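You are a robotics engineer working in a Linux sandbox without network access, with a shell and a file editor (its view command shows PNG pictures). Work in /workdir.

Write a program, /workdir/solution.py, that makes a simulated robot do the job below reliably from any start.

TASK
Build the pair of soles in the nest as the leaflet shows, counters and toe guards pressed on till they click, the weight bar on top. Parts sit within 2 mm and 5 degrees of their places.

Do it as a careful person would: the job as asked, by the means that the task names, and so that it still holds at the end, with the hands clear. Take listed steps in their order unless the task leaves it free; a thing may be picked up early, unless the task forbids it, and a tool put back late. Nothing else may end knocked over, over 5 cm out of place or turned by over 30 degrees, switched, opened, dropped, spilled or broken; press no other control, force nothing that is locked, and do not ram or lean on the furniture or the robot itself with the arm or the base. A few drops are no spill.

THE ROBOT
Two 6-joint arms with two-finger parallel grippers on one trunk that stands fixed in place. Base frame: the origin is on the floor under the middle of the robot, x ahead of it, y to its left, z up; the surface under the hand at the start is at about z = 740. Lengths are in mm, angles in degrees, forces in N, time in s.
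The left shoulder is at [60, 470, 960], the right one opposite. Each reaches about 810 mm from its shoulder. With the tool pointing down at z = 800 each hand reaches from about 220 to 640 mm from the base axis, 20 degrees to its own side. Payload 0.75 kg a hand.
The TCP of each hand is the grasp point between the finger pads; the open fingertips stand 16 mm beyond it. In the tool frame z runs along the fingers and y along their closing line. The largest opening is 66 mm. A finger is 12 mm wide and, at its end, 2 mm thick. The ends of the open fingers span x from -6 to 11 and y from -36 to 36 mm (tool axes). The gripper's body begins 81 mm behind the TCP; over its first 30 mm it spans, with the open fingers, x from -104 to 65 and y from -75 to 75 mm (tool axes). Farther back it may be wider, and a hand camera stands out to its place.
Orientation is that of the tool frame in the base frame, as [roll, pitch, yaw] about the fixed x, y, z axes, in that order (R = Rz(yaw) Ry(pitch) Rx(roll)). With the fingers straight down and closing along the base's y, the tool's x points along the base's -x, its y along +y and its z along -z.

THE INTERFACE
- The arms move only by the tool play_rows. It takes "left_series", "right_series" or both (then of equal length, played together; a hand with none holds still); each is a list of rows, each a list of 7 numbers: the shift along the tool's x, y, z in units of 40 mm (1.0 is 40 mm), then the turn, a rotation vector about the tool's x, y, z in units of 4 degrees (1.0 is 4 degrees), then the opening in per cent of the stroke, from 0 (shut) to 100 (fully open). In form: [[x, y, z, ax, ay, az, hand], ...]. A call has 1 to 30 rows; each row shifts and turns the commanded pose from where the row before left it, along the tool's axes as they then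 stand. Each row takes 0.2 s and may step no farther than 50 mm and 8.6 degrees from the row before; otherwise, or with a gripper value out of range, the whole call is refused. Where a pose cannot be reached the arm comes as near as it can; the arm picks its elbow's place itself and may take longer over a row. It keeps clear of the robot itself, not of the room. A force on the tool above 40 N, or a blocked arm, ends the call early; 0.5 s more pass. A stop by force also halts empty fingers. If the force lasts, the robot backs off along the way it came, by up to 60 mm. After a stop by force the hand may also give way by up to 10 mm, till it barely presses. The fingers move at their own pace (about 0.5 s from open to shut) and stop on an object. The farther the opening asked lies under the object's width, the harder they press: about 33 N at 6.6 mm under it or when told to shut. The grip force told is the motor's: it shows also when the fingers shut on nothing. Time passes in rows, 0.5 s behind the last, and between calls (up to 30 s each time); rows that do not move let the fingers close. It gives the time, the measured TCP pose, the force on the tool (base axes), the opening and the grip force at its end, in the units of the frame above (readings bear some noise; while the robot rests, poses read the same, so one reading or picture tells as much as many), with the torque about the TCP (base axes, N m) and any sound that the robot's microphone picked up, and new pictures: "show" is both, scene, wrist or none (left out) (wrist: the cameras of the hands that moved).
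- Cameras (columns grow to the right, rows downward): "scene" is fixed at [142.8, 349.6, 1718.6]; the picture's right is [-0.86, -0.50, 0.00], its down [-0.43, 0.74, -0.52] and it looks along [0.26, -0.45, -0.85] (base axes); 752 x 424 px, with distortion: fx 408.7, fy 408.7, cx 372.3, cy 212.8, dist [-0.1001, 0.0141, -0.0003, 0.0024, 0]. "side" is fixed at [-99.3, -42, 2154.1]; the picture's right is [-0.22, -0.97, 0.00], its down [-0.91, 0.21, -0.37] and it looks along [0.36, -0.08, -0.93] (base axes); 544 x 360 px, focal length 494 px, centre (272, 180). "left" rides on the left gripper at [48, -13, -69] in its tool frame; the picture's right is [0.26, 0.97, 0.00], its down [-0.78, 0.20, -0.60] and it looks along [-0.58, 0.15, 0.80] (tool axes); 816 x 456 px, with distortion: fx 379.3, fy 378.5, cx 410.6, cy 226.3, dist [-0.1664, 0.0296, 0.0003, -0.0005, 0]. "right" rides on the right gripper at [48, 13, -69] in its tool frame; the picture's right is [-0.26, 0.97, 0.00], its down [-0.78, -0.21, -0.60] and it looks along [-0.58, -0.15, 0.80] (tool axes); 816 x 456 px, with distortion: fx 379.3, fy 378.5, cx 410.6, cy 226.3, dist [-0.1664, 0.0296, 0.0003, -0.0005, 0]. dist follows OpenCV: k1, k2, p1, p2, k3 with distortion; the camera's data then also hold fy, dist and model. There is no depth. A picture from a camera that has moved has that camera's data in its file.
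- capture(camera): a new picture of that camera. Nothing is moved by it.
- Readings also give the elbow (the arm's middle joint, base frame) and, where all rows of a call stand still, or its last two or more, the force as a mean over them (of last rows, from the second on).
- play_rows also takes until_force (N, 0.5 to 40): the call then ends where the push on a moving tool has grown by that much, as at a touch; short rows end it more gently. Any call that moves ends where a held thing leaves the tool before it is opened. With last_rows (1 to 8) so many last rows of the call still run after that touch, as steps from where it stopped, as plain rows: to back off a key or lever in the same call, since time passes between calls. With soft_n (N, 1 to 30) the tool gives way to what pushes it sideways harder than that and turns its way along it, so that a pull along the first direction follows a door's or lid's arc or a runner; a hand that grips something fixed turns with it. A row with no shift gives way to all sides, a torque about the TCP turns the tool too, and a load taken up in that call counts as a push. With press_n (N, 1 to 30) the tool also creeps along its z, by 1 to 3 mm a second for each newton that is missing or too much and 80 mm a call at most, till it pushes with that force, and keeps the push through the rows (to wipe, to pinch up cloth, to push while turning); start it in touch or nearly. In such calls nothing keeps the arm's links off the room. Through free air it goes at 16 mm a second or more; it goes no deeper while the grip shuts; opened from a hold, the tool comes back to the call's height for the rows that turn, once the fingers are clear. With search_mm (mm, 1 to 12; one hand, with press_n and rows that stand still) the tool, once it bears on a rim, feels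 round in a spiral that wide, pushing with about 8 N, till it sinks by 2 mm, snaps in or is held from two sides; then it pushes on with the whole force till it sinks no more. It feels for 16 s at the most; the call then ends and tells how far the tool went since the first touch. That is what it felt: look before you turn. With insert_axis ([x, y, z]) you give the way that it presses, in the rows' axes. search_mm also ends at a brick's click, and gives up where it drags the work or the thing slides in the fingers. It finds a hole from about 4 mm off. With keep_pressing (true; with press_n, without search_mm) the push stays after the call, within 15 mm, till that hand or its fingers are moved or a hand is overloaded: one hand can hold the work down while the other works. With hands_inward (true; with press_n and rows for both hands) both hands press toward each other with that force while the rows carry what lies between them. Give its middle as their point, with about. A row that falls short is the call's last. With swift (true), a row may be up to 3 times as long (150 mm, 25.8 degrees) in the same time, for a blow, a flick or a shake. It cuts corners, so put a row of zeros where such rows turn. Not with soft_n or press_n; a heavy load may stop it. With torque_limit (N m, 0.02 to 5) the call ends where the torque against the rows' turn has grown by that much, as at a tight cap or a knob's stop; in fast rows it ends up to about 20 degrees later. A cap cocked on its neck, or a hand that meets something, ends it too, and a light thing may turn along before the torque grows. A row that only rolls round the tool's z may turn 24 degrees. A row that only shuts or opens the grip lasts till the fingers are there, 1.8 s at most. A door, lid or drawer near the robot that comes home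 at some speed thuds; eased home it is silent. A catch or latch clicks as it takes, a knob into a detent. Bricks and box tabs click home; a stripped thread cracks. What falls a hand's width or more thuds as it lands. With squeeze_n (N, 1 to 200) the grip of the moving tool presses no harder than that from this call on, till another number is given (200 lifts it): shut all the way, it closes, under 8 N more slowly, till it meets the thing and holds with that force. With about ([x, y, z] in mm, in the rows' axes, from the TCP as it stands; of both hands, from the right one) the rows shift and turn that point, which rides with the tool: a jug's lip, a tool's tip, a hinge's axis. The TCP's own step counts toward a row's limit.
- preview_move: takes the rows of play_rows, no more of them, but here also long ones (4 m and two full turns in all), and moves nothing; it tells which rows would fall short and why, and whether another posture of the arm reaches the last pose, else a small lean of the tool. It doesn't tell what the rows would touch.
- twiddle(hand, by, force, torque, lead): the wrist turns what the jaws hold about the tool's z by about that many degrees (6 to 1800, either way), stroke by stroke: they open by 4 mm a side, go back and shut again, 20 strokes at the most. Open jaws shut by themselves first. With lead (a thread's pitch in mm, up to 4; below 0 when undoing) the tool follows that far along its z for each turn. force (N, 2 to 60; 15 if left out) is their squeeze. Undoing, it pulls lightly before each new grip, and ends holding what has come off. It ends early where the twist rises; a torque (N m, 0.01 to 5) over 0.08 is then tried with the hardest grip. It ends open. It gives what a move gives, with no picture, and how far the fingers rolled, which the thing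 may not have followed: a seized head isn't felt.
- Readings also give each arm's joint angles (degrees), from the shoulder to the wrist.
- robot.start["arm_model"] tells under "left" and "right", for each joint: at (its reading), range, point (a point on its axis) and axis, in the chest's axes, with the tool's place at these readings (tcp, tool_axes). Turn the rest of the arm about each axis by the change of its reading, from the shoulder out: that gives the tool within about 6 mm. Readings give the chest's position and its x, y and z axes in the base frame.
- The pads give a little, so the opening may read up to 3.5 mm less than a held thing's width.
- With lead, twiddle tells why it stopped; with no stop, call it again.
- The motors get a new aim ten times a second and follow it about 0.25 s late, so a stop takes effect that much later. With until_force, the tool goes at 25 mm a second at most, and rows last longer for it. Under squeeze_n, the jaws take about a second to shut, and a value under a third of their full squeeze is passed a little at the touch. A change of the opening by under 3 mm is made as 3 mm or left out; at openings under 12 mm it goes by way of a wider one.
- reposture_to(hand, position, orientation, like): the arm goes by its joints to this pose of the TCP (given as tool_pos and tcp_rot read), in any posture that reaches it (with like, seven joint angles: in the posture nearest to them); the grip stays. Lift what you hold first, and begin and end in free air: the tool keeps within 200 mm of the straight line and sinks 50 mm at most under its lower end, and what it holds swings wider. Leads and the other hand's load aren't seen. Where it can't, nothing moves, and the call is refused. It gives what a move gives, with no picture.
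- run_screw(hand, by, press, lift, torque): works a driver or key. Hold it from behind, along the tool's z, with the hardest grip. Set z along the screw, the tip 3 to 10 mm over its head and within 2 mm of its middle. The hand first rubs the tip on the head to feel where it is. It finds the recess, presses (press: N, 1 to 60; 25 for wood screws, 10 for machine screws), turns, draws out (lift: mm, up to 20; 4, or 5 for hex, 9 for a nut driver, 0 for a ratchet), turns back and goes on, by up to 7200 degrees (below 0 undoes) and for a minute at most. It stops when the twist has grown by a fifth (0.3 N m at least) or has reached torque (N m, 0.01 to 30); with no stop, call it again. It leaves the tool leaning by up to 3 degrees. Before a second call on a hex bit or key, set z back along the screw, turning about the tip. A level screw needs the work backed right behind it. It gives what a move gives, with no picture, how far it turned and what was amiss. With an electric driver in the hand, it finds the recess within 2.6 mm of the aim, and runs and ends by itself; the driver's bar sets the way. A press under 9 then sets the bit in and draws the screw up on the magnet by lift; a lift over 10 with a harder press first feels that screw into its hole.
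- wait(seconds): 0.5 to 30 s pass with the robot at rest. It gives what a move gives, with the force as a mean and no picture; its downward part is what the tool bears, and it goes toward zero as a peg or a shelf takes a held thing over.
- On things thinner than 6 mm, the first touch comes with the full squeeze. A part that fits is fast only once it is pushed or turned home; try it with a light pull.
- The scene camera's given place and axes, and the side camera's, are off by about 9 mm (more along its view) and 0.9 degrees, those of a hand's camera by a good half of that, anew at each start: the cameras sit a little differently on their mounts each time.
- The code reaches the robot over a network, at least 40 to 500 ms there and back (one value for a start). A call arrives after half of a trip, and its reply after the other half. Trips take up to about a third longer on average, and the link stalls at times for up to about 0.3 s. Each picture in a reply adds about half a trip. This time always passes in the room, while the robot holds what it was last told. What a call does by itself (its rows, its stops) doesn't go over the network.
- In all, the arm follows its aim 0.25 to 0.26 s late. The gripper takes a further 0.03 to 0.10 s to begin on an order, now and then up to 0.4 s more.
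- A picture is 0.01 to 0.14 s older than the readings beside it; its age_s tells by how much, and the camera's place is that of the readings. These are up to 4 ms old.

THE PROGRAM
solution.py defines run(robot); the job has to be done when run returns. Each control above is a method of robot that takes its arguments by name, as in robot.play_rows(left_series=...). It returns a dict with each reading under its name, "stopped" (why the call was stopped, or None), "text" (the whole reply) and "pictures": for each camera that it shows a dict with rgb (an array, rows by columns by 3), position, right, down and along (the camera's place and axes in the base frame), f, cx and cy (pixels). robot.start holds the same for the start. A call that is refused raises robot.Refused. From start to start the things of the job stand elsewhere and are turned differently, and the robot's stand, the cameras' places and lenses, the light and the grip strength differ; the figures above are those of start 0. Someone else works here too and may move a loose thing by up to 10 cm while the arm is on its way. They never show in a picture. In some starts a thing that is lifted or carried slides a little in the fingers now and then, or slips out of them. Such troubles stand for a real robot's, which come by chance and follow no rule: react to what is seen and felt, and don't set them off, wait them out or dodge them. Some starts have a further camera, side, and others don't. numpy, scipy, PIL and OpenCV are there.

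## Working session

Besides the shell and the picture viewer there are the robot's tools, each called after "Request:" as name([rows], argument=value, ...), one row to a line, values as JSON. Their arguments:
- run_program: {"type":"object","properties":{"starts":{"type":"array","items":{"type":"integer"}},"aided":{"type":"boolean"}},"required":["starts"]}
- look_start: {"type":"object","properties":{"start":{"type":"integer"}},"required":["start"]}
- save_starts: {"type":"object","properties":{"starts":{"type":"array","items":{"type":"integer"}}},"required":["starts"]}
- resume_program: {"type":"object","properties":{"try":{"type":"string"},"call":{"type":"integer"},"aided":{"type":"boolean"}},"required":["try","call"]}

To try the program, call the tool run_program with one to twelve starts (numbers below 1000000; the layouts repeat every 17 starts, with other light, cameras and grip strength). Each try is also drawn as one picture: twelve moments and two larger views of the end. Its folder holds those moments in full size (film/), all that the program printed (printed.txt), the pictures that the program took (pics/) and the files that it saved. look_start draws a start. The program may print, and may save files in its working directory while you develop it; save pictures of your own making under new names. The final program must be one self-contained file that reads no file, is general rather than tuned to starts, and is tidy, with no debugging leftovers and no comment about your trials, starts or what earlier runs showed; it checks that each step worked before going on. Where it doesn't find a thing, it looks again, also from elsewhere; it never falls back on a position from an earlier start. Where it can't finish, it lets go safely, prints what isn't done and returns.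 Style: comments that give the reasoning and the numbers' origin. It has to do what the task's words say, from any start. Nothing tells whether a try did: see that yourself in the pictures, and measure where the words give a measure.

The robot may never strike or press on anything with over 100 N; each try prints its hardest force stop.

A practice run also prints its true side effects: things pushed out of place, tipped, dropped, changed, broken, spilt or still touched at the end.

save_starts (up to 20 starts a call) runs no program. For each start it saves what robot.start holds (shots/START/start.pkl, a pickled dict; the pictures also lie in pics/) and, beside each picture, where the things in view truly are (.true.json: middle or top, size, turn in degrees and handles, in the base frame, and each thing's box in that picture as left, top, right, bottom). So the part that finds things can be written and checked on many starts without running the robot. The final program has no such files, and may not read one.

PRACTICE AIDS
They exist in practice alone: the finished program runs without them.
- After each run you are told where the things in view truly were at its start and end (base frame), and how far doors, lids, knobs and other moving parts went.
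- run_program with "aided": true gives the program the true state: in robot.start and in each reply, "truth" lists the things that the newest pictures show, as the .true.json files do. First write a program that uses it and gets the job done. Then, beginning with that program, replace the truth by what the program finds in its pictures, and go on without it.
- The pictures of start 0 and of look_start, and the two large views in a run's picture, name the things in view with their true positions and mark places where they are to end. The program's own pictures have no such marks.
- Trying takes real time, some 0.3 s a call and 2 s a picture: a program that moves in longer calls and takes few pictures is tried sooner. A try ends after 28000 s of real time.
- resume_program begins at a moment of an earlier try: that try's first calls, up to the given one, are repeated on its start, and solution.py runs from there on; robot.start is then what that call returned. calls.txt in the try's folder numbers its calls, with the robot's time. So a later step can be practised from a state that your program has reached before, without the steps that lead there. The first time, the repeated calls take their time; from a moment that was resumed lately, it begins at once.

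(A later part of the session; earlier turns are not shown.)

```bash
cd /workdir && cat src/a_geom.py src/b_shapes.py src/c_picture.py src/d_kin.py
```

```text
import contextlib
import itertools

import cv2
import numpy as np
from scipy.interpolate import CubicSpline
from scipy.spatial import cKDTree

# ---------------------------------------------------------------- geometry
# Poses are 4x4 matrices in mm. A twist is (shift, rotation vector in radians).

DEG = np.pi / 180
TABLE = 740.0
SIDES = {'left': 1, 'right': -1}  # sign of y on that side


def frame(turn=np.eye(3), at=(0, 0, 0)):
    pose = np.eye(4)
    pose[:3, :3], pose[:3, 3] = turn, at
    return pose


def rotation(vector):
    return cv2.Rodrigues(np.array(vector, float))[0]


def shift(x=0.0, y=0.0, z=0.0):
    return frame(at=(x, y, z))


def flat(x, y, z, yaw=0.0):
    return frame(rotation([0, 0, yaw]), (x, y, z))


def from_twist(twist):
    return frame(rotation(twist[3:]), twist[:3])


def to_twist(pose):
    turn = pose[:3, :3]
    sine = (turn - turn.T)[[2, 0, 1], [1, 2, 0]] / 2
    if np.trace(turn) > 2.9999:  # Rodrigues rounds tiny angles to zero
        return np.r_[pose[:3, 3], sine]
    return np.r_[pose[:3, 3], cv2.Rodrigues(turn.copy())[0].ravel()]


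def inverse(pose):
    return frame(pose[:3, :3].T, -pose[:3, :3].T @ pose[:3, 3])


def apply(pose, points):
    return np.asarray(points, float) @ pose[:3, :3].T + pose[:3, 3]


def adjoint(pose):
    """Carries a twist from the pose's own axes into its parent's."""
    turn = pose[:3, :3]
    return np.block([[turn, np.cross(pose[:3, 3], turn.T).T], [np.zeros((3, 3)), turn]])


def yaw_of(pose):
    return np.arctan2(pose[1, 0], pose[0, 0])


def tilt_of(pose):
    return np.arccos(min(1.0, abs(pose[2, 2])))


def wrap(angle, period=2 * np.pi):
    return (angle + period / 2) % period - period / 2


def norm(vectors):
    return np.linalg.norm(vectors, axis=-1)


def lift(points, z):
    return np.c_[points, np.broadcast_to(z, len(points))]


def spread(shift_mm, turn_deg):
    """Standard deviations of a twist."""
    return np.r_[np.broadcast_to(shift_mm, 3), np.broadcast_to(turn_deg, 3) * DEG]


# ---------------------------------------------------------------- shapes
# All sizes are measured on the parts from hand-camera pictures. A part's frame has its origin
# in the underside, x toward the toe. Soles are given for the right foot; the left is mirrored.

LAST = np.array([  # outline of the midsole, anticlockwise from the heel
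    (-95.6, 1.1), (-93.0, -12.5), (-82.2, -21.2), (-68.5, -24.1), (-54.4, -24.4),
    (-40.3, -24.3), (-26.3, -24.2), (-12.2, -24.9), (1.8, -26.4), (15.7, -28.7), (29.4, -32.0),
    (43.3, -34.2), (57.3, -33.4), (70.8, -29.3), (82.7, -22.0), (91.4, -11.0), (95.5, 2.4),
    (92.5, 15.9), (82.3, 25.4), (69.4, 31.0), (55.6, 33.7), (41.6, 33.8), (27.9, 30.8),
    (14.7, 25.7), (1.8, 20.2), (-12.0, 17.6), (-26.1, 17.7), (-39.9, 20.3), (-53.6, 23.7),
    (-67.6, 25.0), (-81.4, 22.8), (-92.6, 14.6)])
LAST_SPLINE = CubicSpline(np.arange(33), np.vstack([LAST, LAST[:1]]), bc_type='periodic')
POCKET_Y, PIN_Y, PIN_HEIGHT = 50.4, 112.0, 47.5
POCKET_FLOOR, POCKET_DEPTH, OUTSOLE_FLOOR = TABLE + 8.2, 3.6, 4.0
PLATE = POCKET_FLOOR + POCKET_DEPTH  # the nest's top
RECESS = {'heel cushion': (-68.3, 0.7), 'shank': (-13.4, -3.5),
          'ball pad': (50.5, 16.3), 'side pad': (41.4, -15.6)}
# Walls: x of their origin on the sole, their ends along the spline, their heights end to end.
WALLS = {'heel counter': (-70, (-5.01, 3.77), (15.1, 23.9, 30.25, 34.05, 32.0, 24.85, 15.2)),
         'toe guard': (80, (12.29, 19.25), (13.0, 17.2, 19.8, 21.1, 20.2, 17.05, 13.1))}


def period_of(kind):
    """The turn after which a thing looks the same; next to none for a round one."""
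    return {'heel cushion': 1e-9, 'side pad': 1e-9, 'ball pad': np.pi, 'shank': np.pi,
            'weight bar': np.pi}.get(kind, 2 * np.pi)


def place_on_midsole(kind, foot):
    """Where a part of a sole belongs, in the midsole's frame."""
    if kind in RECESS:
        x, y = RECESS[kind]
        return shift(x, -SIDES[foot] * y, 14 - SHAPES[kind].height)
    if kind in WALLS:
        return shift(WALLS[kind][0], 0, 10 - OUTSOLE_FLOOR)
    return shift(z={'outsole': -OUTSOLE_FLOOR, 'midsole': 0, 'insole': 14}[kind])


def last(offset, foot='right', at=np.arange(128) / 4):
    """The midsole's outline grown by offset, at the given places along the spline."""
    along = LAST_SPLINE(at, 1)
    outward = along[:, ::-1] * [1, -1] / norm(along)[:, None]
    return (LAST_SPLINE(at) + outward * np.reshape(offset, (-1, 1))) * [1, -SIDES[foot]]


def oval(a, b, count=40):
    angle = np.linspace(0, 2 * np.pi, count, endpoint=False)
    return np.c_[a * np.cos(angle), b * np.sin(angle)]


def box(a, b, corner, step):
    """A rectangle of half sizes a, b with round corners and a point about every step mm."""
    centres = np.array([(1, 1), (-1, 1), (-1, -1), (1, -1), (1, 1)]) * [a - corner, b - corner]
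    points = []
    for k in range(4):
        angle = (k + np.arange(4) / 3) * np.pi / 2
        arc = corner * np.c_[np.cos(angle), np.sin(angle)]
        count = int(norm(centres[k + 1] - centres[k]) / step) + 2
        points += [centres[k] + arc, np.linspace(*centres[k:k + 2], count)[1:-1] + arc[-1]]
    return np.vstack(points)


class Shape:
    """What is needed to draw a thing, to find its edges and to keep the hand off it.

    slices: level cuts (height, contours, whether it is the top face).
    ribs: rows of cross-sections; the outermost point of each lies on the silhouette.
    rims: the edges of the top face.
    """

    def __init__(self, look, slices, ribs, rims=()):
        self.look, self.slices, self.ribs, self.rims = look, slices, ribs, rims
        self.cloud = np.vstack([lift(c, z) for z, contours, _ in slices for c in contours])
        self.height = self.cloud[:, 2].max()
        self.radius = norm(self.cloud[:, :2]).max()
        self.outline = lift(slices[0][1][0], 0)
        self.by_rims = len(rims) > 0
        rows = [rim[:, None] for rim in rims] or ribs
        most = max(row.shape[1] for row in rows)
        rows = [row[:, np.arange(most) % row.shape[1]] for row in rows]
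        self.edge = np.concatenate(rows)
        along = np.concatenate([np.gradient(row, axis=0, edge_order=2) for row in rows])
        self.along = along / norm(along)[..., None]

    def squashed(self, hand, share):
        """The shape of a soft part that a hand presses to this share of its width.

        The fingers hide much of a small part's rim, so that one is known by its silhouette.
        """
        def press(points):
            across = hand[:points.shape[-1], 1]
            return points - ((points - hand[:len(across), 3]) @ across)[..., None] * across * (1 - share)

        return Shape(self.look, [(z, [press(c) for c in contours], top)
                                 for z, contours, top in self.slices],
                     [press(rib) for rib in self.ribs],
                     [press(rim) for rim in self.rims if self.radius > 30])


def slab(look, outline, height, holes=(), floor=-1.0, by_rims=False):
    """An upright prism with holes that reach down to floor, or right through."""
    levels = np.linspace(0, height, int(height / 1.6) + 2)
    slices = [(z, [outline, *(holes if z > floor else ())], z == height) for z in levels]
    ribs = [np.stack([lift(c, 0), lift(c, height)], 1) for c in slices[0][1]]
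    return Shape(look, slices, ribs, [lift(c, height) for c in (outline, *holes) if by_rims])


def midsole(foot):
    cuts = {'heel cushion': oval(15.6, 15.6), 'shank': box(26.7, 7.75, 3.5, 3),
            'ball pad': oval(18.6, 11.15), 'side pad': oval(11.15, 11.15)}
    holes = [(cuts[kind] + RECESS[kind]) * [1, -SIDES[foot]] for kind in cuts]
    return slab('white', last(0, foot), 14, holes, 6, by_rims=True)


def wall_point(kind, foot, along, across, z):
    """Points of a wall, from 0 to 1 along it and across it; z is a function of its height there.

    It is 3.4 mm thick and stands 1.2 mm clear of the midsole.
    """
    origin, ends, heights = WALLS[kind]
    height = CubicSpline(np.linspace(0, 1, len(heights)), heights)(along)
    return lift(last(1.2 + 3.4 * across, foot, np.interp(along, (0, 1), ends)) - [origin, 0],
                z(height))


def wall_ribs(kind, foot):
    """Cross-sections of a heel counter or toe guard, round on top, and the edges of its two ends."""
    section = [(0, 1), (0.22, 0.25), (0.5, 0), (0.78, 0.25), (1, 1), (1, np.inf), (0, np.inf)]
    body = [wall_point(kind, foot, np.linspace(0, 1, 41), across, lambda h: np.maximum(h - down, 0))
            for across, down in section]
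    ends = [[wall_point(kind, foot, np.full(6, end), across, lambda h: np.linspace(1.5, h[0] - 2, 6))
             for across in (0, 1)] for end in (0, 1)]
    return [np.stack(rows, 1) for rows in (body, *ends)]


def wall(kind, foot):
    """A standing wall. Its inner face mirrors the table, so that lower edge is left out."""
    body, *ends = wall_ribs(kind, foot)
    inner, top, outer = body[:, 0, :2], body[:, 2, 2], body[:, 4, :2]
    slices = [(z, [np.vstack([inner[top >= z], outer[top >= z][::-1]])], False)
              for z in np.linspace(0, top.max() - 0.4, int(top.max() / 1.2))]
    return Shape('blue', slices, [body[:, :-1], *ends])


def fallen_wall(kind, foot, roll):
    """A wall that has rolled over its bend, about y, by about roll degrees.

    It rests with its centre of mass as low as may be; the new origin lies under that centre.
    """
    ribs = wall_ribs(kind, foot)
    solid = np.vstack([wall_point(kind, foot, np.linspace(0, 1, 300), across,
                                  lambda h: np.where(z < h, z, -1))
                       for across in np.linspace(0, 1, 8) for z in np.arange(0, 35, 0.4)])
    solid = solid[solid[:, 2] >= 0]
    centred = flat(0, 0, 0, np.pi * (WALLS[kind][0] < 0)) @ shift(*-solid.mean(0))
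    rest = max((frame(rotation([rock * DEG, 0, 0]) @ rotation([0, (roll + more) * DEG, 0])) @ centred
                for rock, more in itertools.product(range(-20, 21, 2), repeat=2)),
               key=lambda pose: apply(pose, ribs[0])[..., 2].min())
    rest = shift(z=-apply(rest, ribs[0])[..., 2].min()) @ rest
    solid, slices = apply(rest, solid), []
    for z in np.arange(0.5, solid[:, 2].max(), 1.0):
        cut = np.zeros((200, 200), 'u1')  # 100 mm square
        cut[tuple(np.rint(2 * solid[abs(solid[:, 2] - z) < 0.5, 1::-1] + 100).astype(int).T)] = 1
        contours, _ = cv2.findContours(cut, cv2.RETR_EXTERNAL, cv2.CHAIN_APPROX_SIMPLE)
        slices.append((z, [cv2.approxPolyDP(c, 1, True)[:, 0] / 2 - 50 for c in contours], False))
    shape = Shape('blue', slices, [apply(rest, rib) for rib in ribs])
    shape.rest, shape.outline = rest, lift(oval(shape.radius, shape.radius), 0)  # room to roll
    return shape


def nest():
    pockets = [last(5.7, foot) + [0, POCKET_Y * y] for foot, y in SIDES.items()]
    plate = slab('plate', box(115, 129, 0.5, 8), POCKET_DEPTH, pockets)
    pins = [(z, [oval(3.5, 3.5, 10) + [0, y]], False)
            for y in (PIN_Y, -PIN_Y) for z in np.linspace(POCKET_DEPTH + 2, PIN_HEIGHT, 15)]
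    return Shape('plate', plate.slices + pins, plate.ribs)


SHAPES = {
    'nest': nest(),
    'weight bar': slab('steel', box(11, 125, 0.5, 5), 12,
                       [oval(4.7, 4.7, 20) + [0, y] for y in (PIN_Y, -PIN_Y)], by_rims=True),
    'shank': slab('black', box(26, 7, 3, 2), 4),
    'heel cushion': slab('orange', oval(15, 15), 8, by_rims=True),
    'ball pad': slab('red', oval(18, 10.5), 8, by_rims=True),
    'side pad': slab('yellow', oval(10.5, 10.5), 8, by_rims=True),
}
for _foot in SIDES:
    SHAPES[_foot + ' outsole'] = slab('tan', last(4.6, _foot), 10, [last(0.7, _foot)],
                                      OUTSOLE_FLOOR, by_rims=True)
    SHAPES[_foot + ' midsole'] = midsole(_foot)
    SHAPES[_foot + ' insole'] = slab('teal', last(-0.35, _foot), 4, by_rims=True)
    SHAPES.update({f'{_foot} {kind}': wall(kind, _foot) for kind in WALLS})
# A wall that is dropped may end on its back or upside down.
ROLLS = (90, 200)
FALLEN = {(f'{foot} {kind}', roll): fallen_wall(kind, foot, roll)
          for foot in SIDES for kind in WALLS for roll in ROLLS}

# ---------------------------------------------------------------- pictures

# Lens and nominal mount of the hand cameras, from the robot's data sheet.
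LENS = np.array([[379.3, 0, 410.6], [0, 378.5, 226.3], [0, 0, 1]])
DISTORTION = np.array([-0.1664, 0.0296, 0.0003, -0.0005])
COLUMNS, ROWS = 816, 456

# Colours as (log red/green, log blue/green), with the grey table at zero.
CHROMA = {'tan': (0.41, -0.65), 'teal': (-0.5, -0.04), 'blue': (-0.21, 0.55),
          'orange': (0.70, -0.98), 'red': (1.14, -0.07), 'yellow': (0.21, -1.33)}
FINGER = 255  # the fingers' label in a drawing


def nominal_mount(side):
    y = SIDES[side]
    axes = np.array([[0.256 * y, -0.7758, -0.5766], [0.9667, 0.2053 * y, 0.1528 * y],
                     [0, -0.5966, 0.8025]])
    return frame(rotation(cv2.Rodrigues(axes)[0]), (47.8, -12.7 * y, -69.0))


def project(points):
    """Camera coordinates to pixels. Points far outside the view are held at its border."""
    depth = np.maximum(points[..., 2], 5)
    x, y = np.clip(points[..., 0] / depth, -2, 2), np.clip(points[..., 1] / depth, -1.3, 1.3)
    k1, k2, p1, p2 = DISTORTION
    r2 = x * x + y * y
    gain = 1 + k1 * r2 + k2 * r2 * r2
    u = x * gain + 2 * p1 * x * y + p2 * (r2 + 2 * x * x)
    v = y * gain + 2 * p2 * x * y + p1 * (r2 + 2 * y * y)
    return np.stack([u, v], -1) * np.diag(LENS)[:2] + LENS[:2, 2]


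def onto_level(camera, pixels, z):
    """Where the rays of these pixels meet the level z."""
    plain = cv2.undistortPointsIter(np.array(pixels, float).reshape(-1, 1, 2), LENS, DISTORTION,
                                    None, None, (3, 30, 1e-7)).reshape(-1, 2)
    rays = lift(plain, 1) @ camera[:3, :3].T
    return camera[:3, 3] + rays * ((z - camera[2, 3]) / np.minimum(rays[:, 2:], -0.02))


def in_view(pixels, margin=4):
    return ((pixels > margin) & (pixels < [COLUMNS - margin, ROWS - margin])).all(-1)


def at_pixels(image, pixels):
    index = np.clip(np.rint(pixels).astype(int), 0, [COLUMNS - 1, ROWS - 1])
    return image[index[..., 1], index[..., 0]]


def chroma_of(rgb):
    log = np.log(rgb + 6)  # the offset quiets the noise of dark pixels
    return log[..., ::2] - log[..., 1:2]


def likeness(rgb, look):
    """From 0 to 1, how near the colours are to a coloured look."""
    return np.clip(1.5 - 1.6 * norm(chroma_of(rgb) - CHROMA[look]) / norm(CHROMA[look]), 0, 1)


def colour_of(look):
    red, blue = np.exp(CHROMA.get(look, (0, 0)))
    return np.array([red, 1, blue]) / norm([red, 1, blue])


def finger_corners(opening, back):
    """Corners (finger, corner, back, xyz) of the tapered fingers, back mm behind their tips."""
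    back = np.asarray(back, float)
    inner, outer = opening / 2 - 0.1 + 0.1 * back, opening / 2 + 2.15 + 0.43 * back
    far, near = -1.2 - 0.362 * back, 8.6 + 0.203 * back
    return np.array([[np.c_[x, s * y, 16 - back] for x, y in
< truncated lines 354-380 >
...io, 1, abs(falls[row, k]) + 1e-6)
    return steps[k] + peak + bleed, b * gate[row, k] * (b >= np.maximum(a, c))


def edge_weights(look, behind):
    """Weights of red, green and blue whose sum falls from a look to the one behind it."""
    if look in CHROMA:
        # Measured square to the background's colour, shadows on the background vanish.
        back = colour_of(behind if behind != look else 'table')
        own = colour_of(look) - back * (back @ colour_of(look))
        return 2 * own / norm(own)
    if look == 'black' and behind in CHROMA:
        return -edge_weights(behind, 'table')
    return np.full(3, 0.57 if look == 'white' else -0.57)


def edge_cues(rgb, shape, backgrounds):
    """The weights and the gate that pick out a shape's edges in profiles that run outward."""
    look = shape.look
    table = {behind: edge_weights(look, behind) for behind in set(backgrounds)}
    weights = np.array([table[behind] for behind in backgrounds])[:, None]
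    if look in CHROMA:
        alike = likeness(rgb, look)  # beyond a rim may lie the thing's own, darker side
        return weights, np.clip(2 * (alike[:, :-12] - alike[:, 12:] * (not shape.by_rims)) - 0.4, 0, 1)
    if look == 'steel':  # it may be brighter or darker than what is behind it
        weights = weights * np.sign((rgb[:, 7:-5] - rgb[:, 5:-7]).sum(2, keepdims=True))
    gate = np.clip(2 - norm(chroma_of(rgb[:, :-12])) / 0.2, 0, 1)
    if look == 'black':  # its edge is the first rise, though a recess's rim beyond may be stronger
        grey = rgb[:, :-12, 1] + 6
        risen = np.maximum.accumulate(grey / np.minimum.accumulate(grey, 1), 1)
        gate *= np.clip((1.35 - risen) / 0.15, 0, 1)
    return weights, gate


class Edges:
    """Points of a shape paired with the picture's edges."""

    def __init__(self, points, pixels, normals, expected, reach):
        self.points, self.pixels, self.normals, self.expected = points, pixels, normals, expected
        self.scale = max(reach / 4, 0.7)  # misses beyond this many pixels count less and less

    def misses(self, seen):
        """Pixels by which the model, at this pose in the camera's frame, lies off the edges."""
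        return ((project(apply(seen, self.points)) - self.pixels) * self.normals).sum(1)

    def hits(self, seen):
        """The number of points found where the model has them, to a pixel or a third of a mm."""
        close = np.maximum(1, LENS[0, 0] / 3 / norm(apply(seen, self.points)))
        miss = self.misses(seen)
        rim = np.clip(np.median(np.r_[miss, 0]), -0.6, 0.6)  # from the camera's own blur
        return int((abs(miss - rim) < close).sum())

    def evidence(self, seen):
        """Normal equations for a twist of the thing."""
        miss, scale = self.misses(seen), self.scale
        slope = np.stack([(self.misses(seen @ shift(*step)) - miss) * 100
                          for step in np.eye(3) / 100], 1)
        # Blur and shadow make a thing look a little larger or smaller. That unknown rim of about
        # 0.4 px is solved for and dropped, lest it be taken for a change of distance.
        rows = np.c_[slope, np.cross(self.points, slope), np.ones(len(miss))]
        # Neighbouring points err alike, so many of them tell little more than a few dozen.
        weight = 1 / (1 + (miss / scale) ** 2) / (0.25 * scale ** 2 * (1 + len(miss) / 40))
        full, pull = rows.T @ (rows * weight[:, None]), rows.T @ (miss * weight)
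        link = full[:6, 6] / (full[6, 6] + 1 / 0.4 ** 2)
        return full[:6, :6] - np.outer(link, full[6, :6]), pull[:6] - link * pull[6]


def white_balance(images):
    """The gains that turn the commonest colour, the table's, to grey."""
    pixels = np.vstack([rgb[::4, ::4].reshape(-1, 3) for rgb in images]).astype('f4')
    pixels = pixels[(pixels.min(1) > 50) & (pixels.max(1) < 240)]
    chroma = np.log(pixels[:, ::2] / pixels[:, 1:2])
    common = np.median(chroma, 0)
    for radius in (0.2, 0.1, 0.05, 0.05):
        common = np.median(chroma[norm(chroma - common) < radius], 0)
    return np.exp([-common[0], 0, -common[1]]).astype('f4')


def find_mount(side, opening, images):
    """The camera's place on the hand, from the outline of the open fingers.

    In the median of several pictures the room blurs away and the fingers stay sharp.
    """
    image = cv2.GaussianBlur(np.median(images, 0).astype('f4'), (0, 0), 0.7)
    lines, outward = [], []
    for sign, finger in zip((-1, 1), finger_corners(opening, np.linspace(0, 36, 19))):
        lines += [finger[0, 1:], finger[2, 1:], np.linspace(*finger[:2, 0], 10)[1:-1]]
        outward += [(-1, 0, 0)] * 18 + [(1, sign, 0)] * 18 + [(0, 0, 1)] * 8
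    points, along = np.vstack(lines), np.vstack([np.gradient(line, axis=0) for line in lines])

    def outline(seen):
        pixels = project(apply(seen, points))
        normals = (project(apply(seen, points + along / 100)) - pixels)[:, ::-1] * [1, -1]
        out = project(apply(seen, points + np.divide(outward, 100))) - pixels
        return pixels, normals * (np.sign((normals * out).sum(1)) / norm(normals))[:, None]

    nominal = inverse(nominal_mount(side))
    grid = np.mgrid[-12:13, -12:13, -26:27:2].reshape(3, -1).T  # some 4 times the mounts' scatter
    pixels, normals = project(apply(nominal, points) + grid[:, None]), outline(nominal)[1]
    log = np.log(image.mean(2) + 10)
    contrast = at_pixels(log, pixels + 5 * normals) - at_pixels(log, pixels - 5 * normals)
    seen = shift(*grid[contrast.clip(-0.5, 0.8).sum(1).argmax()]) @ nominal
    prior = np.diag(spread(8, 0.35) ** -2)
    for reach in (12, 8, 5, 3, 3):
        pixels, normals = outline(seen)
        place, strength = best_steps(*profiles(image, pixels, normals, reach + 3), -0.57,
                                     np.ones((len(points), 4 * reach + 1)))
        found = (strength > 6) & in_view(pixels)
        edges = Edges(points[found], (pixels + normals * place[:, None])[found], normals[found],
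                      len(points), reach)
        for _ in range(3):
            weight, pull = edges.evidence(seen)
            pull = pull + prior @ to_twist(inverse(nominal) @ seen)
            seen = seen @ from_twist(-np.linalg.solve(weight + prior, pull))
    return inverse(seen)


class Picture:
    """A hand camera's picture with the arm's readings at that moment."""

    def __init__(self, arm, rgb, joints, opening):
        self.side, self.mount, self.joints, self.opening = arm.side, arm.mount, joints, opening
        self.wobble, self.found, self.ignored = np.zeros(6), {}, set()
        self.fingers = np.zeros((ROWS, COLUMNS), 'u1')
        for corners in finger_corners(self.opening, np.arange(0, 66, 4)):
            pixels = project(apply(inverse(self.mount), corners)).astype('i4')
            for k in range(pixels.shape[1] - 1):
                cv2.fillConvexPoly(self.fingers, cv2.convexHull(pixels[:, k:k + 2].reshape(-1, 2)),
                                   FINGER)
        self.fingers = cv2.dilate(self.fingers, np.ones((5, 5)))
        self.blind = self.fingers.copy()  # where it is no use searching for parts
        self.image = cv2.GaussianBlur((rgb * arm.balance).astype('f4'), (0, 0), 0.7)

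    def table_grey(self):
        pixels = self.image[::8, ::8][self.fingers[::8, ::8] == 0]
        return np.percentile(np.r_[pixels[norm(chroma_of(pixels)) < 0.08, 1], 140], 65)

    def draw(self, camera, scene):
        """Labels of the scene's (thing, pose) pairs: twice their number from 1, plus 1 on top faces.

        The camera looks down, so painting the slices from low to high hides what is behind.
        """
        cuts = []
        for number, (thing, pose) in enumerate(scene, 1):
            seen = inverse(camera) @ pose
            pixels = project(apply(seen, thing.shape.cloud))
            if not in_view(pixels, -10).any() or seen[2, 3] < -thing.shape.radius:
                continue
            pixels, first = np.rint(pixels * 8).astype('i4'), 0
            for z, contours, top in thing.shape.slices:
                ends = first + np.cumsum([0] + [len(c) for c in contours])
                cuts.append((pose[2, 3] + z, 2 * number + int(top),
                             [pixels[a:b] for a, b in zip(ends, ends[1:])]))
                first = ends[-1]
        labels = np.zeros((ROWS, COLUMNS), 'u1')
        for _, label, polygons in sorted(cuts, key=lambda cut: cut[0]):
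            cv2.fillPoly(labels, polygons, label, shift=3)
        return labels | self.fingers

    def edges(self, camera, scene, labels, index, reach):
        """Looks for one thing's visible edges within reach pixels of where the scene has them."""
        shape, seen, number = scene[index][0].shape, inverse(camera) @ scene[index][1], index + 1
        points = apply(seen, shape.edge)
        pixels = project(points)
        along = project(points + shape.along @ seen[:3, :3].T / 100) - pixels
        normals = along[..., ::-1] * [1, -1] / (norm(along)[..., None] + 1e-12)
        sides = [at_pixels(labels, pixels + normals * step) for step in (-1.9, 1.9)]
        own = [(s == 2 * number + 1) if shape.by_rims else (s // 2 == number) for s in sides]
        normals *= (own[0] * 1 - own[1])[..., None]
        beyond = np.einsum('nkc,nkjc->nkj', normals, pixels[:, None] - pixels[:, :, None]).max(2)
        inside, outside = (at_pixels(labels, pixels + normals * step) for step in (-3.5, 3.5))
        # Far or grazing views of an edge, edges next to a finger and mere slivers are left out;
        # but a held wall's far end tells its tilt, and a leaning camera sees that nearly level.
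        steepness = 0.1 if shape.look == 'blue' and scene[index][0].holder else 0.42
        keep = ((own[0] != own[1]) & (beyond < 0.05) & in_view(pixels) & (norm(points) < 520)
                & (-points @ camera[2, :3] > steepness * norm(points))
                & np.isin(inside // 2, (0, number)) & (outside != FINGER))
        looks = np.array(['table'] + [thing.shape.look for thing, _ in scene] + [''] * FINGER)
        if shape.look == 'black':  # its top is the plate's grey; only its sides stand out there
            keep &= (looks[outside // 2] != 'plate') | (shape.edge[..., 2] == 0)
        keep &= keep.cumsum(1) <= 1 + (shape.edge.shape[1] > 2)
        if not keep.any():
            return Edges(np.zeros((0, 3)), np.zeros((0, 2)), np.zeros((0, 2)), 0, reach)
        pixels, normals = pixels[keep], normals[keep]
        steps, rgb = profiles(self.image, pixels, normals, reach + 3)
        place, strength = best_steps(steps, rgb, *edge_cues(rgb, shape, looks[outside[keep] // 2]))
        pixels = pixels + normals * place[:, None]
        found = (strength > 4) & (at_pixels(self.fingers, pixels) == 0)
        return Edges(shape.edge[keep][found], pixels[found], normals[found], len(found), reach)


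# ---------------------------------------------------------------- kinematics

def read_pose(reply, side):
    roll, pitch, yaw = np.radians(reply[side + '_tcp_rot'])
    turn = rotation([0, 0, yaw]) @ rotation([0, pitch, 0]) @ rotation([roll, 0, 0])
    return frame(turn, reply[side + '_tool_pos'])


def about_y(angle):
    c, s = np.cos(angle), np.sin(angle)
    return np.array([[c, 0, s], [0, 1, 0], [-s, 0, c]])


def about_z(angle):
    c, s = np.cos(angle), np.sin(angle)
    return np.array([[c, -s, 0], [s, c, 0], [0, 0, 1]])


class Linkage:
    """An arm as its motors read it: waist, shoulder, elbow and a wrist of three meeting axes."""

    def __init__(self, start, side):
        model = start['arm_model'][side]
        points = np.array(model['point'])
        upper = points[3] - points[1]
        self.shoulder = points[1] + start['chest position']
        self.upper, self.fore = norm(upper), norm(points[5] - points[3])
        self.hand = norm(model['tcp'] - points[5])
        # The upper arm is cranked, and leans by that much where the shoulder reads zero.
        rise = points[5] - points[3]
        self.crank = (np.arccos(rise[2] / self.fore) - np.arccos(upper @ rise / self.upper / self.fore)
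                      - model['at'][1] * DEG)
        self.low, self.high = np.radians(model['range'])[[0, 1, 3, 4, 5, 6]].T
        self.low[4] = 8 * DEG  # a straight wrist could flip over, unseen in the tool's pose

    def elbow_and_wrist(self, q):
        waist = about_z(q[0])
        elbow = self.shoulder + self.upper * waist @ about_y(q[1] + self.crank)[:, 2]
        return elbow, elbow + self.fore * waist @ about_y(q[1] + q[2])[:, 2]

    def pose(self, q):
        turn = about_z(q[0]) @ about_y(q[1] + q[2]) @ about_z(q[3]) @ about_y(q[4]) @ about_z(q[5])
        return frame(turn, self.elbow_and_wrist(q)[1] + self.hand * turn[:, 2])

    def solve(self, pose):
        """The joints for a pose, with the elbow up and the wrist bent down; None out of reach."""
        x, y, z = pose[:3, 3] - self.hand * pose[:3, 2] - self.shoulder
        cosine = (x * x + y * y + z * z - self.upper ** 2 - self.fore ** 2) / (
            2 * self.upper * self.fore)
        if abs(cosine) > 1:
            return None
        bend = np.arccos(cosine)
        rise = np.arctan2(np.hypot(x, y), z) - np.arctan2(self.fore * np.sin(bend),
                                                          self.upper + self.fore * cosine)
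        waist = np.arctan2(y, x)
        rest = (about_z(waist) @ about_y(rise + bend)).T @ pose[:3, :3]
        return np.array([waist, rise - self.crank, bend + self.crank,
                         np.arctan2(rest[1, 2], rest[0, 2]), np.arccos(np.clip(rest[2, 2], -1, 1)),
                         np.arctan2(rest[2, 1], -rest[2, 0])])


class Calibration:
    """How the true hand differs from the readings: a twist of the arm's base, zero errors of
    joints 2 to 5, and a twist of the hand. Those of joints 1 and 6 are part of the twists."""

    SPREAD = np.r_[spread((8, 8, 3), (0.4, 0.4, 1.5)), np.array([0.5, 0.5, 3, 2]) * DEG,
                   spread((0.7, 0.7, 1), (0.25, 0.25, 4))]

    def __init__(self, linkage):
        self.linkage, self.value, self.prior = linkage, np.zeros(16), np.zeros(16)

    def parts(self, value):
        shoulder = self.linkage.shoulder
        return (shift(*shoulder) @ from_twist(value[:6]) @ shift(*-shoulder),
                np.r_[0, value[6:10], 0], from_twist(value[10:]))

    def hand(self, joints, change=0.0):
        base, zero, tool = self.parts(self.value + change)
        return base @ self.linkage.pose(joints + zero) @ tool

    def joints(self, hand):
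        base, zero, tool = self.parts(self.value)
        joints = self.linkage.solve(inverse(base) @ hand @ inverse(tool))
        return None if joints is None else wrap(joints - zero)

    def slopes(self, joints):
        back = inverse(self.hand(joints))
        return np.array([to_twist(back @ self.hand(joints, d)) for d in np.eye(16) / 1e4]).T * 1e4

    def offset(self):
        return self.value - self.prior

    def correct(self, step):
        self.value = self.value + step
```

```bash
cd /workdir && sed -n 66,102p src/c_picture.py; cat src/e_map.py src/f_arm.py
```

```text
def finger_corners(opening, back):
    """Corners (finger, corner, back, xyz) of the tapered fingers, back mm behind their tips."""
    back = np.asarray(back, float)
    inner, outer = opening / 2 - 0.1 + 0.1 * back, opening / 2 + 2.15 + 0.43 * back
    far, near = -1.2 - 0.362 * back, 8.6 + 0.203 * back
    return np.array([[np.c_[x, s * y, 16 - back] for x, y in
                      ((far, inner), (near, inner), (near, outer), (far, outer))] for s in (-1, 1)])


def profiles(image, pixels, normals, reach):
    """The image across each edge point, at half pixels."""
    steps = np.arange(-2 * reach, 2 * reach + 1) / 2
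    grid = (pixels[:, None] + normals[:, None] * steps[:, None]).astype('f4')
    return steps, cv2.remap(image, grid[..., 0], grid[..., 1], cv2.INTER_LINEAR,
                            borderMode=cv2.BORDER_REPLICATE)


def best_steps(steps, rgb, weights, gate):
    """The place and strength of the likeliest edge in each profile, near ones preferred.

    An edge is a fall of the colours weighted by weights; gate says how likely it is the right one.
    """
    steps, falls = steps[6:-6], (rgb[:, 5:-7] - rgb[:, 7:-5]) * weights
    slope, row, top = np.maximum(falls.sum(2), 0), np.arange(len(rgb)), len(steps) - 2
    k = (np.sqrt(slope) * gate * np.exp(-0.4 * (steps / steps[-1]) ** 2)).argmax(1).clip(1, top)
    for _ in range(3):
        k = np.clip(k + (slope[row, k + 1] > slope[row, k]) - (slope[row, k - 1] > slope[row, k]),
                    1, top)
    a, b, c = slope[row, k - 1], slope[row, k], slope[row, k + 1]
    peak = np.clip((a - c) / np.minimum(a - 2 * b + c, -1e-9), -1, 1) / 4
    # The lens blurs light, not grey values, so the bright side bleeds over by up to a pixel.
    ratio = np.log((rgb[row, k + 11] + 6) / (rgb[row, k + 1] + 6)).clip(-1.6, 1.6)
    bleed = 0.55 * np.average(ratio, 1, abs(falls[row, k]) + 1e-6)
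    return steps[k] + peak + bleed, b * gate[row, k] * (b >= np.maximum(a, c))


def edge_weights(look, behind):

# ---------------------------------------------------------------- the map

class Thing:
    """A thing and its estimated pose: value is in the room, or in the hand while it is held."""

    def __init__(self, name, roll=0):
        self.name = name
        self.lie(roll)
        self.kind = name.removeprefix('left ').removeprefix('right ')
        self.foot = name.split()[0] if name != self.kind else None
        self.value = self.prior = np.eye(4)
        self.holder = self.grasp = None  # the arm that holds it, and how
        self.tried = []  # the (arm, grasp) pairs used on it so far
        self.clicked = self.tamped = False  # since it was last taken

    def lie(self, roll):
        """Gives it the shape that it has when upright, at roll 0, or when fallen."""
        self.roll, self.shape = roll, FALLEN[self.name, roll] if roll else SHAPES[self.name]

    @property
    def freedom(self):
        """Scales the deviations of its pose: a round thing's yaw can't be seen, and is held still."""
        return np.r_[np.ones(5), 1 if period_of(self.kind) > 1 else 0.01]

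    @property
    def pose(self):
        return self.holder.hand @ self.value if self.holder else self.value

    def offset(self):
        return to_twist(inverse(self.prior) @ self.value)

    def correct(self, step):
        self.value = self.value @ from_twist(step)


class Map:
    """Both arms' calibrations and all things' poses, estimated together from picture edges.

    It is a Kalman filter whose update is iterated: fit() moves the values to suit some pictures
    and the priors, commit() makes the result the new priors.
    """

    WOBBLE = spread(0.3, 0.08)  # what the calibration leaves unexplained in a single picture

    def __init__(self, calibrations):
        self.calibrations, self.things, self.slots = calibrations, [], {}
        self.covariance = self.posterior = np.zeros((0, 0))
        for calibration in calibrations.values():
            self.reset(calibration, Calibration.SPREAD)

    def reset(self, node, deviation):
        """Forgets what is known of a node but its value, which is now known to this deviation."""
        if node not in self.slots:
            self.slots[node] = len(self.covariance) + np.arange(len(deviation))
            self.covariance = np.pad(self.covariance, (0, len(deviation)))
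        slot = self.slots[node]
        self.covariance[slot] = self.covariance[:, slot] = 0
        self.covariance[slot, slot] = deviation ** 2
        node.prior = node.value

    def loosen(self, thing, deviation):
        self.covariance[self.slots[thing], self.slots[thing]] += (deviation * thing.freedom) ** 2

    def loosen_together(self, things, deviation):
        """Allows for things having moved as one, by a twist in the axes of the first."""
        slopes = np.zeros((len(self.covariance), 6))
        for thing in things:
            slopes[self.slots[thing]] = (adjoint(inverse(thing.pose) @ things[0].pose)
                                         * thing.freedom[:, None] * deviation)
        self.covariance += slopes @ slopes.T

    def put(self, thing, value, deviation, holder=None):
        if thing not in self.things:
            self.things.append(thing)
        thing.value, thing.holder = value, holder
        thing.lie(thing.roll)
        self.reset(thing, deviation * thing.freedom)

    def forget(self, thing):
        thing.value, thing.holder = thing.pose, None
        thing.lie(0)
        if thing in self.things:
            self.things.remove(thing)
        self.reset(thing, spread(1, 1))

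    def hand(self, picture):
        return self.calibrations[picture.side].hand(picture.joints) @ from_twist(picture.wobble)

    def camera(self, picture):
        return self.hand(picture) @ picture.mount

    def cameras(self, pictures):
        return [self.camera(picture) for picture in pictures]

    def seen(self, picture, thing):
        """The thing's pose in the camera's frame."""
        if thing.holder and thing.holder.side == picture.side:
            return inverse(picture.mount) @ thing.value
        return inverse(self.camera(picture)) @ thing.pose

    def match(self, picture, reach, only=None):
        """Pairs things with edges. reach is in pixels, one number or a function of the thing."""
        camera = self.camera(picture)
        scene = [(thing, camera @ self.seen(picture, thing)) for thing in self.things]
        labels = picture.draw(camera, scene)
        for number, (thing, _) in enumerate(scene):
            if (only is None or thing in only) and thing not in picture.ignored:
                pixels = reach(thing) if callable(reach) else reach
                picture.found[thing] = picture.edges(camera, scene, labels, number, pixels)

    def step(self, pictures):
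        """One Gauss-Newton step on all values and on each picture's wobble."""
        size = len(self.covariance)
        matrix = np.zeros((size + 6 * len(pictures),) * 2)
        matrix[:size, :size] = np.linalg.inv(self.covariance)
        offsets = np.concatenate([node.offset() for node in self.slots])
        vector = np.r_[matrix[:size, :size] @ offsets,
                       np.concatenate([p.wobble / self.WOBBLE ** 2 for p in pictures])]
        for k, picture in enumerate(pictures):
            calibration, own = self.calibrations[picture.side], size + 6 * k + np.arange(6)
            matrix[own, own] += self.WOBBLE ** -2
            of_hand = np.c_[calibration.slopes(picture.joints), np.eye(6)]
            for thing, edges in picture.found.items():
                if len(edges.points) < 6 or thing in picture.ignored:
                    continue
                seen, slopes, slot = self.seen(picture, thing), np.eye(6), self.slots[thing]
                if not thing.holder:
                    slopes = np.c_[slopes, -adjoint(inverse(picture.mount @ seen)) @ of_hand]
                    slot = np.r_[slot, self.slots[calibration], own]
                weight, pull = edges.evidence(seen)
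                matrix[np.ix_(slot, slot)] += slopes.T @ weight @ slopes
                vector[slot] += slopes.T @ pull
        posterior = np.linalg.inv(matrix)
        step = -posterior @ vector
        self.posterior = (posterior + posterior.T)[:size, :size] / 2
        for node, slot in self.slots.items():
            node.correct(step[slot])
        for picture, change in zip(pictures, step[size:].reshape(-1, 6)):
            picture.wobble = picture.wobble + change

    def fit(self, pictures, reaches, only=None):
        for reach in reaches:
            for picture in pictures:
                self.match(picture, reach, only)
            self.step(pictures)
            self.step(pictures)

    def commit(self):
        self.covariance = self.posterior.copy()
        for node in self.slots:
            node.prior = node.value

    def settle(self, thing, level):
        """Takes it as known that a thing lies flat on a level, which corrects the rest as well."""
        slot, pose = self.slots[thing][2:5], thing.pose
        off = to_twist(inverse(flat(*pose[:2, 3], level, yaw_of(pose))) @ pose)[2:5]
        gain = self.covariance[:, slot] @ np.linalg.inv(
            self.covariance[np.ix_(slot, slot)] + np.diag(spread(0.15, 0.05)[2:5] ** 2))
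        for node, own in self.slots.items():
            node.correct(-gain[own] @ off)
        self.posterior = self.covariance - gain @ self.covariance[slot]
        self.commit()

    def revert(self, pictures):
        for picture in pictures:
            picture.wobble = np.zeros(6)
        for node in self.slots:
            node.value = node.prior

    def support(self, pictures, thing):
        """How many of the thing's edge points the pictures confirm, and how many they should."""
        pairs = [(p.found[thing], self.seen(p, thing)) for p in pictures if thing in p.found]
        return sum(e.hits(seen) for e, seen in pairs), sum(e.expected for e, _ in pairs)


# ---------------------------------------------------------------- an arm

STROKE = 66.0
DOWN = np.diag([-1.0, 1, -1])
TIP = np.array([2.5, 0, 16])  # middle of the fingers' ends, in the tool's frame
# The gripper's body from the data sheet, and the camera that stands out of it.
BODY = np.vstack([np.mgrid[-104:65:7j, -75:75:7j, -111:-81:2j].reshape(3, -1).T,
                  np.mgrid[-45:45:3j, -45:45:3j, -200:-140:3j].reshape(3, -1).T,
                  [(x, y, z) for x, z in ((65, -56), (32, -81)) for y in (-35, 0, 35)]])
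# The corners of the gripper that the robot keeps off its own body, as preview_move shows.
HULL = np.array([(-104, 0, -81), (34, 0, -56), (34, 0, -81), (0, 75, -81), (0, -75, -81)]
                + [(x, sign * y, z) for x in (-10, 12) for sign in (-1, 1)
                   for y, z in ((36, 16), (40, -22), (48, -56))])


class Setback(Exception):
    """A step did not work out; the part is looked for and tried anew."""


def hand_pose(at, heading=0.0, pitch=0.0):
    """The hand with its fingers down, closing along a level line, and leaning about that line.

    At heading 0 the camera looks ahead, and a positive pitch points the fingers ahead too.
    """
    return frame(about_z(heading) @ DOWN @ about_y(-pitch), at)


def heading_of(hand):
    return np.arctan2(-hand[0, 1], hand[1, 1])


def raised(pose, height):
    return shift(z=height) @ pose


class Arm:
    """Moves one arm through poses of the map, and takes its pictures.

    Friction holds each joint still within a band round what it is sent. So a moving joint is sent
    ahead by half that band, and back into its middle at the end, lest it creep on. What is
    still left after a descent, mostly the sag, is kept as the joints' bias.
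    """

    # Measured per joint: the swing that frees it from sticking, how its stops then scatter,
    # and its spring in N mm per radian.
    SWING = np.array([0.65, 0, 1.0, 1.3, 1.3, 2.0]) * DEG
    SCATTER = np.array([0.09, 0, 0.17, 0.15, 0.18, 0.22]) * DEG
    SPRING = np.array([150, 245, 390, 63, 155, 10]) * 1000.0
    RISE = np.array([0, 0.8, 0, 0, 0, 0]) * DEG  # on the way up the shoulder needs that much more

    def __init__(self, robot, side):
        self.robot, self.side, self.linkage = robot, side, Linkage(robot.start, side)
        self.calibration = Calibration(self.linkage)
        self.mount, self.balance = nominal_mount(side), np.ones(3, 'f4')
        self.grip = STROKE  # the opening last asked for
        self.bias, self.usual_bias, self.wind = np.zeros((3, 6))
        self.snapped = False
        self.barred = []  # joints at which the arm fell short
        self.read(robot.start)
        self.aim = self.sent = self.joints
        self.command = self.reading

    def read(self, reply):
        self.reading, self.reply = read_pose(reply, self.side), reply
        self.joints = self.linkage.solve(self.reading)
        self.opening, self.squeeze = reply[self.side + '_width'], reply[self.side + '_grasp_force']
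        self.force = np.array(reply[self.side + '_force'])
        self.push = self.force[2]
        self.snapped |= 'heard: snap' in reply.get('text', '')

    def trust_reading(self, moved=True):
        """Takes the place where the free hand has come to rest as the one it was aimed at."""
        if self.push > 14:  # in free air, friction shows as up to 7 N
            raise Setback('the hand bears on something')
        if abs(self.sent - self.joints - self.wind).max() > 3 * DEG:
            # More than sag and friction can do: the robot commands another pose than reckoned.
            self.sent = self.joints + self.usual_bias
            self.command = self.linkage.pose(self.sent)
        self.aim, self.bias = self.joints, self.sent - self.joints
        self.usual_bias += 0.4 * moved * (self.bias - self.usual_bias)  # evens out the scatter

    @property
    def hand(self):
        return self.calibration.hand(self.joints)

    def bearing(self, hand):
        return np.arctan2(*(hand[:3, 3] - self.linkage.shoulder)[1::-1])

    def solve(self, hand, spare=8 * DEG):
        """The joints for a pose, or None unless each has some range to spare.

        A nearly straight elbow is avoided too, since the arm can't correct outward from there.
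        """
        joints = self.calibration.joints(hand)
        if (joints is None or joints[2] - self.linkage.crank < min(5 * spare, 20 * DEG)
                or (joints < self.linkage.low + spare).any()
                or (joints > self.linkage.high - spare).any()):
            return None
        barred = spare > 2 * DEG and any(abs(joints - bad).max() < 8 * DEG for bad in self.barred)
        return None if barred or self.room(joints) < spare / DEG else joints

    def room(self, joints):
        """How many mm the gripper stays off the robot's own body.

        The base stands behind x = 200 and below z = 832, a tapering pedestal under the shoulder.
        """
        hull = apply(self.linkage.pose(joints), HULL)
        return min((hull[:, ::2] - (200, 832)).max(1).min(),
                   (norm(hull[:, :2] - self.linkage.shoulder[:2])
                    - np.interp(hull[:, 2], (850, 1000), (130, 75))).min())

    def slopes(self, joints, points):
        """How these points of the hand move with each joint: (joint, point, xyz) in mm per radian."""
        here = apply(self.calibration.hand(joints), points)
        return np.array([apply(self.calibration.hand(joints + step), points) - here
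                         for step in np.eye(6) / 1e4]) * 1e4

    def winding(self, force):
        """How far the joints must be sent past their place for the fingertips to bear a force."""
        return -self.slopes(self.joints, TIP[None])[:, 0] @ force / self.SPRING

    def bear(self, load):
        """Winds the joints' springs up for a load of this many newtons in the hand."""
        change = self.winding((0, 0, -load)) - self.wind
        self.bias, self.usual_bias, self.wind = change + [self.bias, self.usual_bias, self.wind]

    def leverage(self, hand):
        """How far from the shoulder the hand and its load weigh: midway from wrist to TCP."""
        return norm((apply(hand, (0, 0, -self.linkage.hand / 2)) - self.linkage.shoulder)[:2])

    def between(self, start, end, pace):
        """Poses along a straight line, at most pace mm and 7.5 degrees apart.

        The hand turns the way round that the wrist's range allows, and a held part stays level.
        """
        first, last_ = (self.bearing(p) + wrap(heading_of(p) - self.bearing(p)) for p in (start, end))
        lean = about_z(-first) @ start[:3, :3]
        change = to_twist(frame(lean.T @ about_z(-last_) @ end[:3, :3]))[3:]
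        way = end[:3, 3] - start[:3, 3]
        count = int(max(norm(way) / pace, np.hypot(last_ - first, norm(change)) / (7.5 * DEG))) + 1
        return [frame(about_z(first + t * (last_ - first)) @ lean @ rotation(t * change),
                      start[:3, 3] + t * way) for t in np.arange(1, count + 1) / count]

    def line(self, hands, pace=36):
        """Poses from the present aim through these ones."""
        corners = [self.calibration.hand(self.aim), *hands]
        return [pose for a, b in zip(corners, corners[1:]) for pose in self.between(a, b, pace)]

    def band(self, joints):
        """Half the band of each joint, as measured; the shoulder's grows with the arm's leverage."""
        wrist = self.linkage.elbow_and_wrist(joints)[1] - self.linkage.shoulder
        shoulder = np.interp(norm(wrist[:2]), (250, 600), (0.45, 1.0))
        return np.array([0.14, shoulder, 0.27, 0.19, 0.3, 0.28]) * DEG

    def send(self, targets, grip=None, show=False, **options):
        """Sends the joints through these targets, a row or more each."""
        steps = []
        for self.sent in targets:
            goal = self.linkage.pose(self.sent)
            whole = to_twist(inverse(self.command) @ goal)
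            for left in range(int(max(norm(whole[:3]) / 49, norm(whole[3:]) / (8.5 * DEG))) + 1, 0, -1):
                step = to_twist(inverse(self.command) @ goal) / left
                self.command = self.command @ from_twist(step)
                steps.append(step / spread(40, 4) * (abs(step) > 1e-9))
        before, self.grip = self.grip, self.grip if grip is None else grip
        # Down among things, opening fingers could wedge; so on a longer way they wait for 3 rows.
        grips = [before if k < 3 < len(steps) else self.grip for k in range(len(steps))]
        rows = np.c_[steps, np.minimum(np.divide(grips, STROKE), 1) * 100].tolist()
        for first in range(0, len(rows), 30):
            pictured = {'show': 'wrist'} if show and first + 30 >= len(rows) else {}
            self.read(self.robot.play_rows(**{self.side + '_series': rows[first:first + 30]},
                                           **pictured, **options))
            short = 'out of reach' in self.reply['text']
            if short or self.reply['stopped']:
                self.barred += [self.joints] * short
                self.aim = self.sent = self.joints  # the robot now commands the measured pose
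                self.command = self.reading
                raise Setback(self.reply['stopped'] or 'the arm fell short')

    def drive(self, aims, **options):
        """Takes the joints through these angles, and leaves them at rest."""
        ways = np.clip(np.diff([self.aim, *aims], axis=0) / (0.1 * DEG), -1, 1)
        targets = [aim + self.bias + (self.band(aim) + self.RISE * (way < 0)) * way
                   for aim, way in zip(aims, ways)]
        self.send([*targets, targets[-1], aims[-1] + self.bias], **options)
        self.aim = aims[-1]

    def play(self, hands, **options):
        aims = [self.solve(hand, 0.0) for hand in hands]
        if any(aim is None for aim in aims):
            raise Setback('a pose is out of reach')
        self.drive(aims, **options)

    def set_grip(self, opening, **options):
        self.send([self.sent], opening, **options)

    def move(self, *hands, **options):
        """Moves through free air."""
        self.play(self.line(hands), **options)

    def land(self, *hands, drop=20, **options):
        """Moves through free air, and comes down on the last pose from drop mm above it."""
        self.bias = self.usual_bias.copy()
        self.play(self.line([*hands[:-1], raised(hands[-1], drop)])
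                  + [raised(hands[-1], drop * share) for share in (0.8, 0.45, 0.15, 0)], **options)
        self.trust_reading()

    def lower(self, goal, **options):
        """Comes straight down from a landing, 4 mm a row."""
        self.play(self.line([goal], 4), **options)

    def dip(self, level):
        """Lowers the TCP to a level by the shoulder alone, which adds no sideways scatter.

        Gives whether it got there. 4 mm sent and not gone are a push of some 5 N.
        """
        slope = self.slopes(self.joints, np.zeros((1, 3)))[1, 0, 2]
        left = self.hand[2, 3] - level + 4
        while left > 0.1 and self.hand[2, 3] > level + 0.6:
            step = min(max(0.85 * (self.hand[2, 3] - level), 1.2), left)
            self.drive([self.aim - np.eye(6)[1] * step / slope])
            left -= step
            note('   dip', self.hand[2, 3] - level, self.push)
        return self.hand[2, 3] <= level + 0.6

    def true_up(self, goal, points, height, tolerance, dip=0.0):
        """Brings these points of the hand over where the goal has them, height mm up, give or take 2.

        A landing scatters by a mm or two, and a joint that is sent a small step either sticks or
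        jumps. So a joint is swung back and forth instead, anew until it stops well, and the
        others are left alone, since each one that moves adds its scatter. The aim allows for
        the slant of a dip by that many mm that is to follow. Gives whether the hand had to move.
        """
        wanted = apply(raised(goal, height), points)
        for attempt in range(20):
            error, slopes = wanted - apply(self.hand, points), self.slopes(self.joints, points)
            slant = (dip > 0) * slopes[1] * [1, 1, 0] / -slopes[1, :, 2].mean()  # per mm of dip
            low, uneven = error[:, 2].max(), np.ptp(error[:, 2])
            error = (error - slant * (dip - low)) * [1, 1, 0]
            miss = norm(error).max()
            note('   servo', error.mean(0)[:2], miss, -low, uneven)
            if abs(low) > 2 or uneven > 4 or miss > 4 + norm(points - points.mean(0)).max() / 50:
                self.land(raised(goal, height), drop=12)
            elif miss < tolerance + 0.03 * attempt:
                return attempt > 0
            else:
                change = self.fewest_joints(slopes, error + [0, 0, low])
                swung = change != 0
                target = np.where(swung, self.joints + change + self.usual_bias, self.sent)
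                edge = target + swung * self.band(self.joints)
                self.send([edge - self.SWING * swung, edge, edge, target])
                self.trust_reading(swung)
        raise Setback('the hand does not settle')

    def fewest_joints(self, slopes, error):
        """The change of those few joints that leave the least error, their own scatter included."""
        slopes, error = (slopes * [1, 1, 0.25]).reshape(6, -1).T, error * [1, 1, 0.25]  # height matters less
        options = []
        for count in (1, 2, 3):
            for chosen in map(list, itertools.combinations((0, 2, 3, 4, 5), count)):
                # A hand that tilts by a degree counts like an error of 0.3 mm.
                rows = np.vstack([slopes[:, chosen], np.eye(count) * 17 * len(error) ** 0.5])
                wanted = np.r_[error.ravel(), np.zeros(count)]
                change = np.zeros(6)
                change[chosen] = np.linalg.lstsq(rows, wanted, rcond=None)[0]
                options.append((((rows @ change[chosen] - wanted) ** 2).sum()
                                + ((slopes * self.SCATTER)[:, chosen] ** 2).sum() / 2, change))
        return min(options, key=lambda option: option[0])[1]

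    def press(self, pivot, axis):
        """Bears down ever harder, then also tips about an axis, till something snaps; and eases off."""
        tipped = shift(*pivot) @ frame(rotation(axis * DEG)) @ shift(*-pivot) @ self.hand
        start, turn, down = self.aim + self.bias, self.calibration.joints(tipped) - self.joints, 10
        for degrees in (0, 0, 1.5, 3, 4.5, 6, 7):
            down += 4 * (norm(self.force) < 27 and down < 30)  # the robot stops at 40 N
            self.send([start + degrees * turn + self.winding((0, 0, down))] * 2)
            note('   press', degrees, down, self.force, self.hand[:3, 3], to_twist(inverse(tipped) @ self.hand)[3:] / DEG, self.snapped)
            if self.snapped:
                break
        self.aim = self.joints
        self.send([(self.sent + self.aim + self.bias) / 2, self.aim + self.bias])

    def snapshot(self):
        """The newest picture with the readings that go with it."""
        pictures = self.reply.get('pictures') or {}
        if self.side not in pictures:
            pictures = self.robot.capture(camera=self.side)['pictures']
        return pictures[self.side]['rgb'], self.joints, self.opening
```

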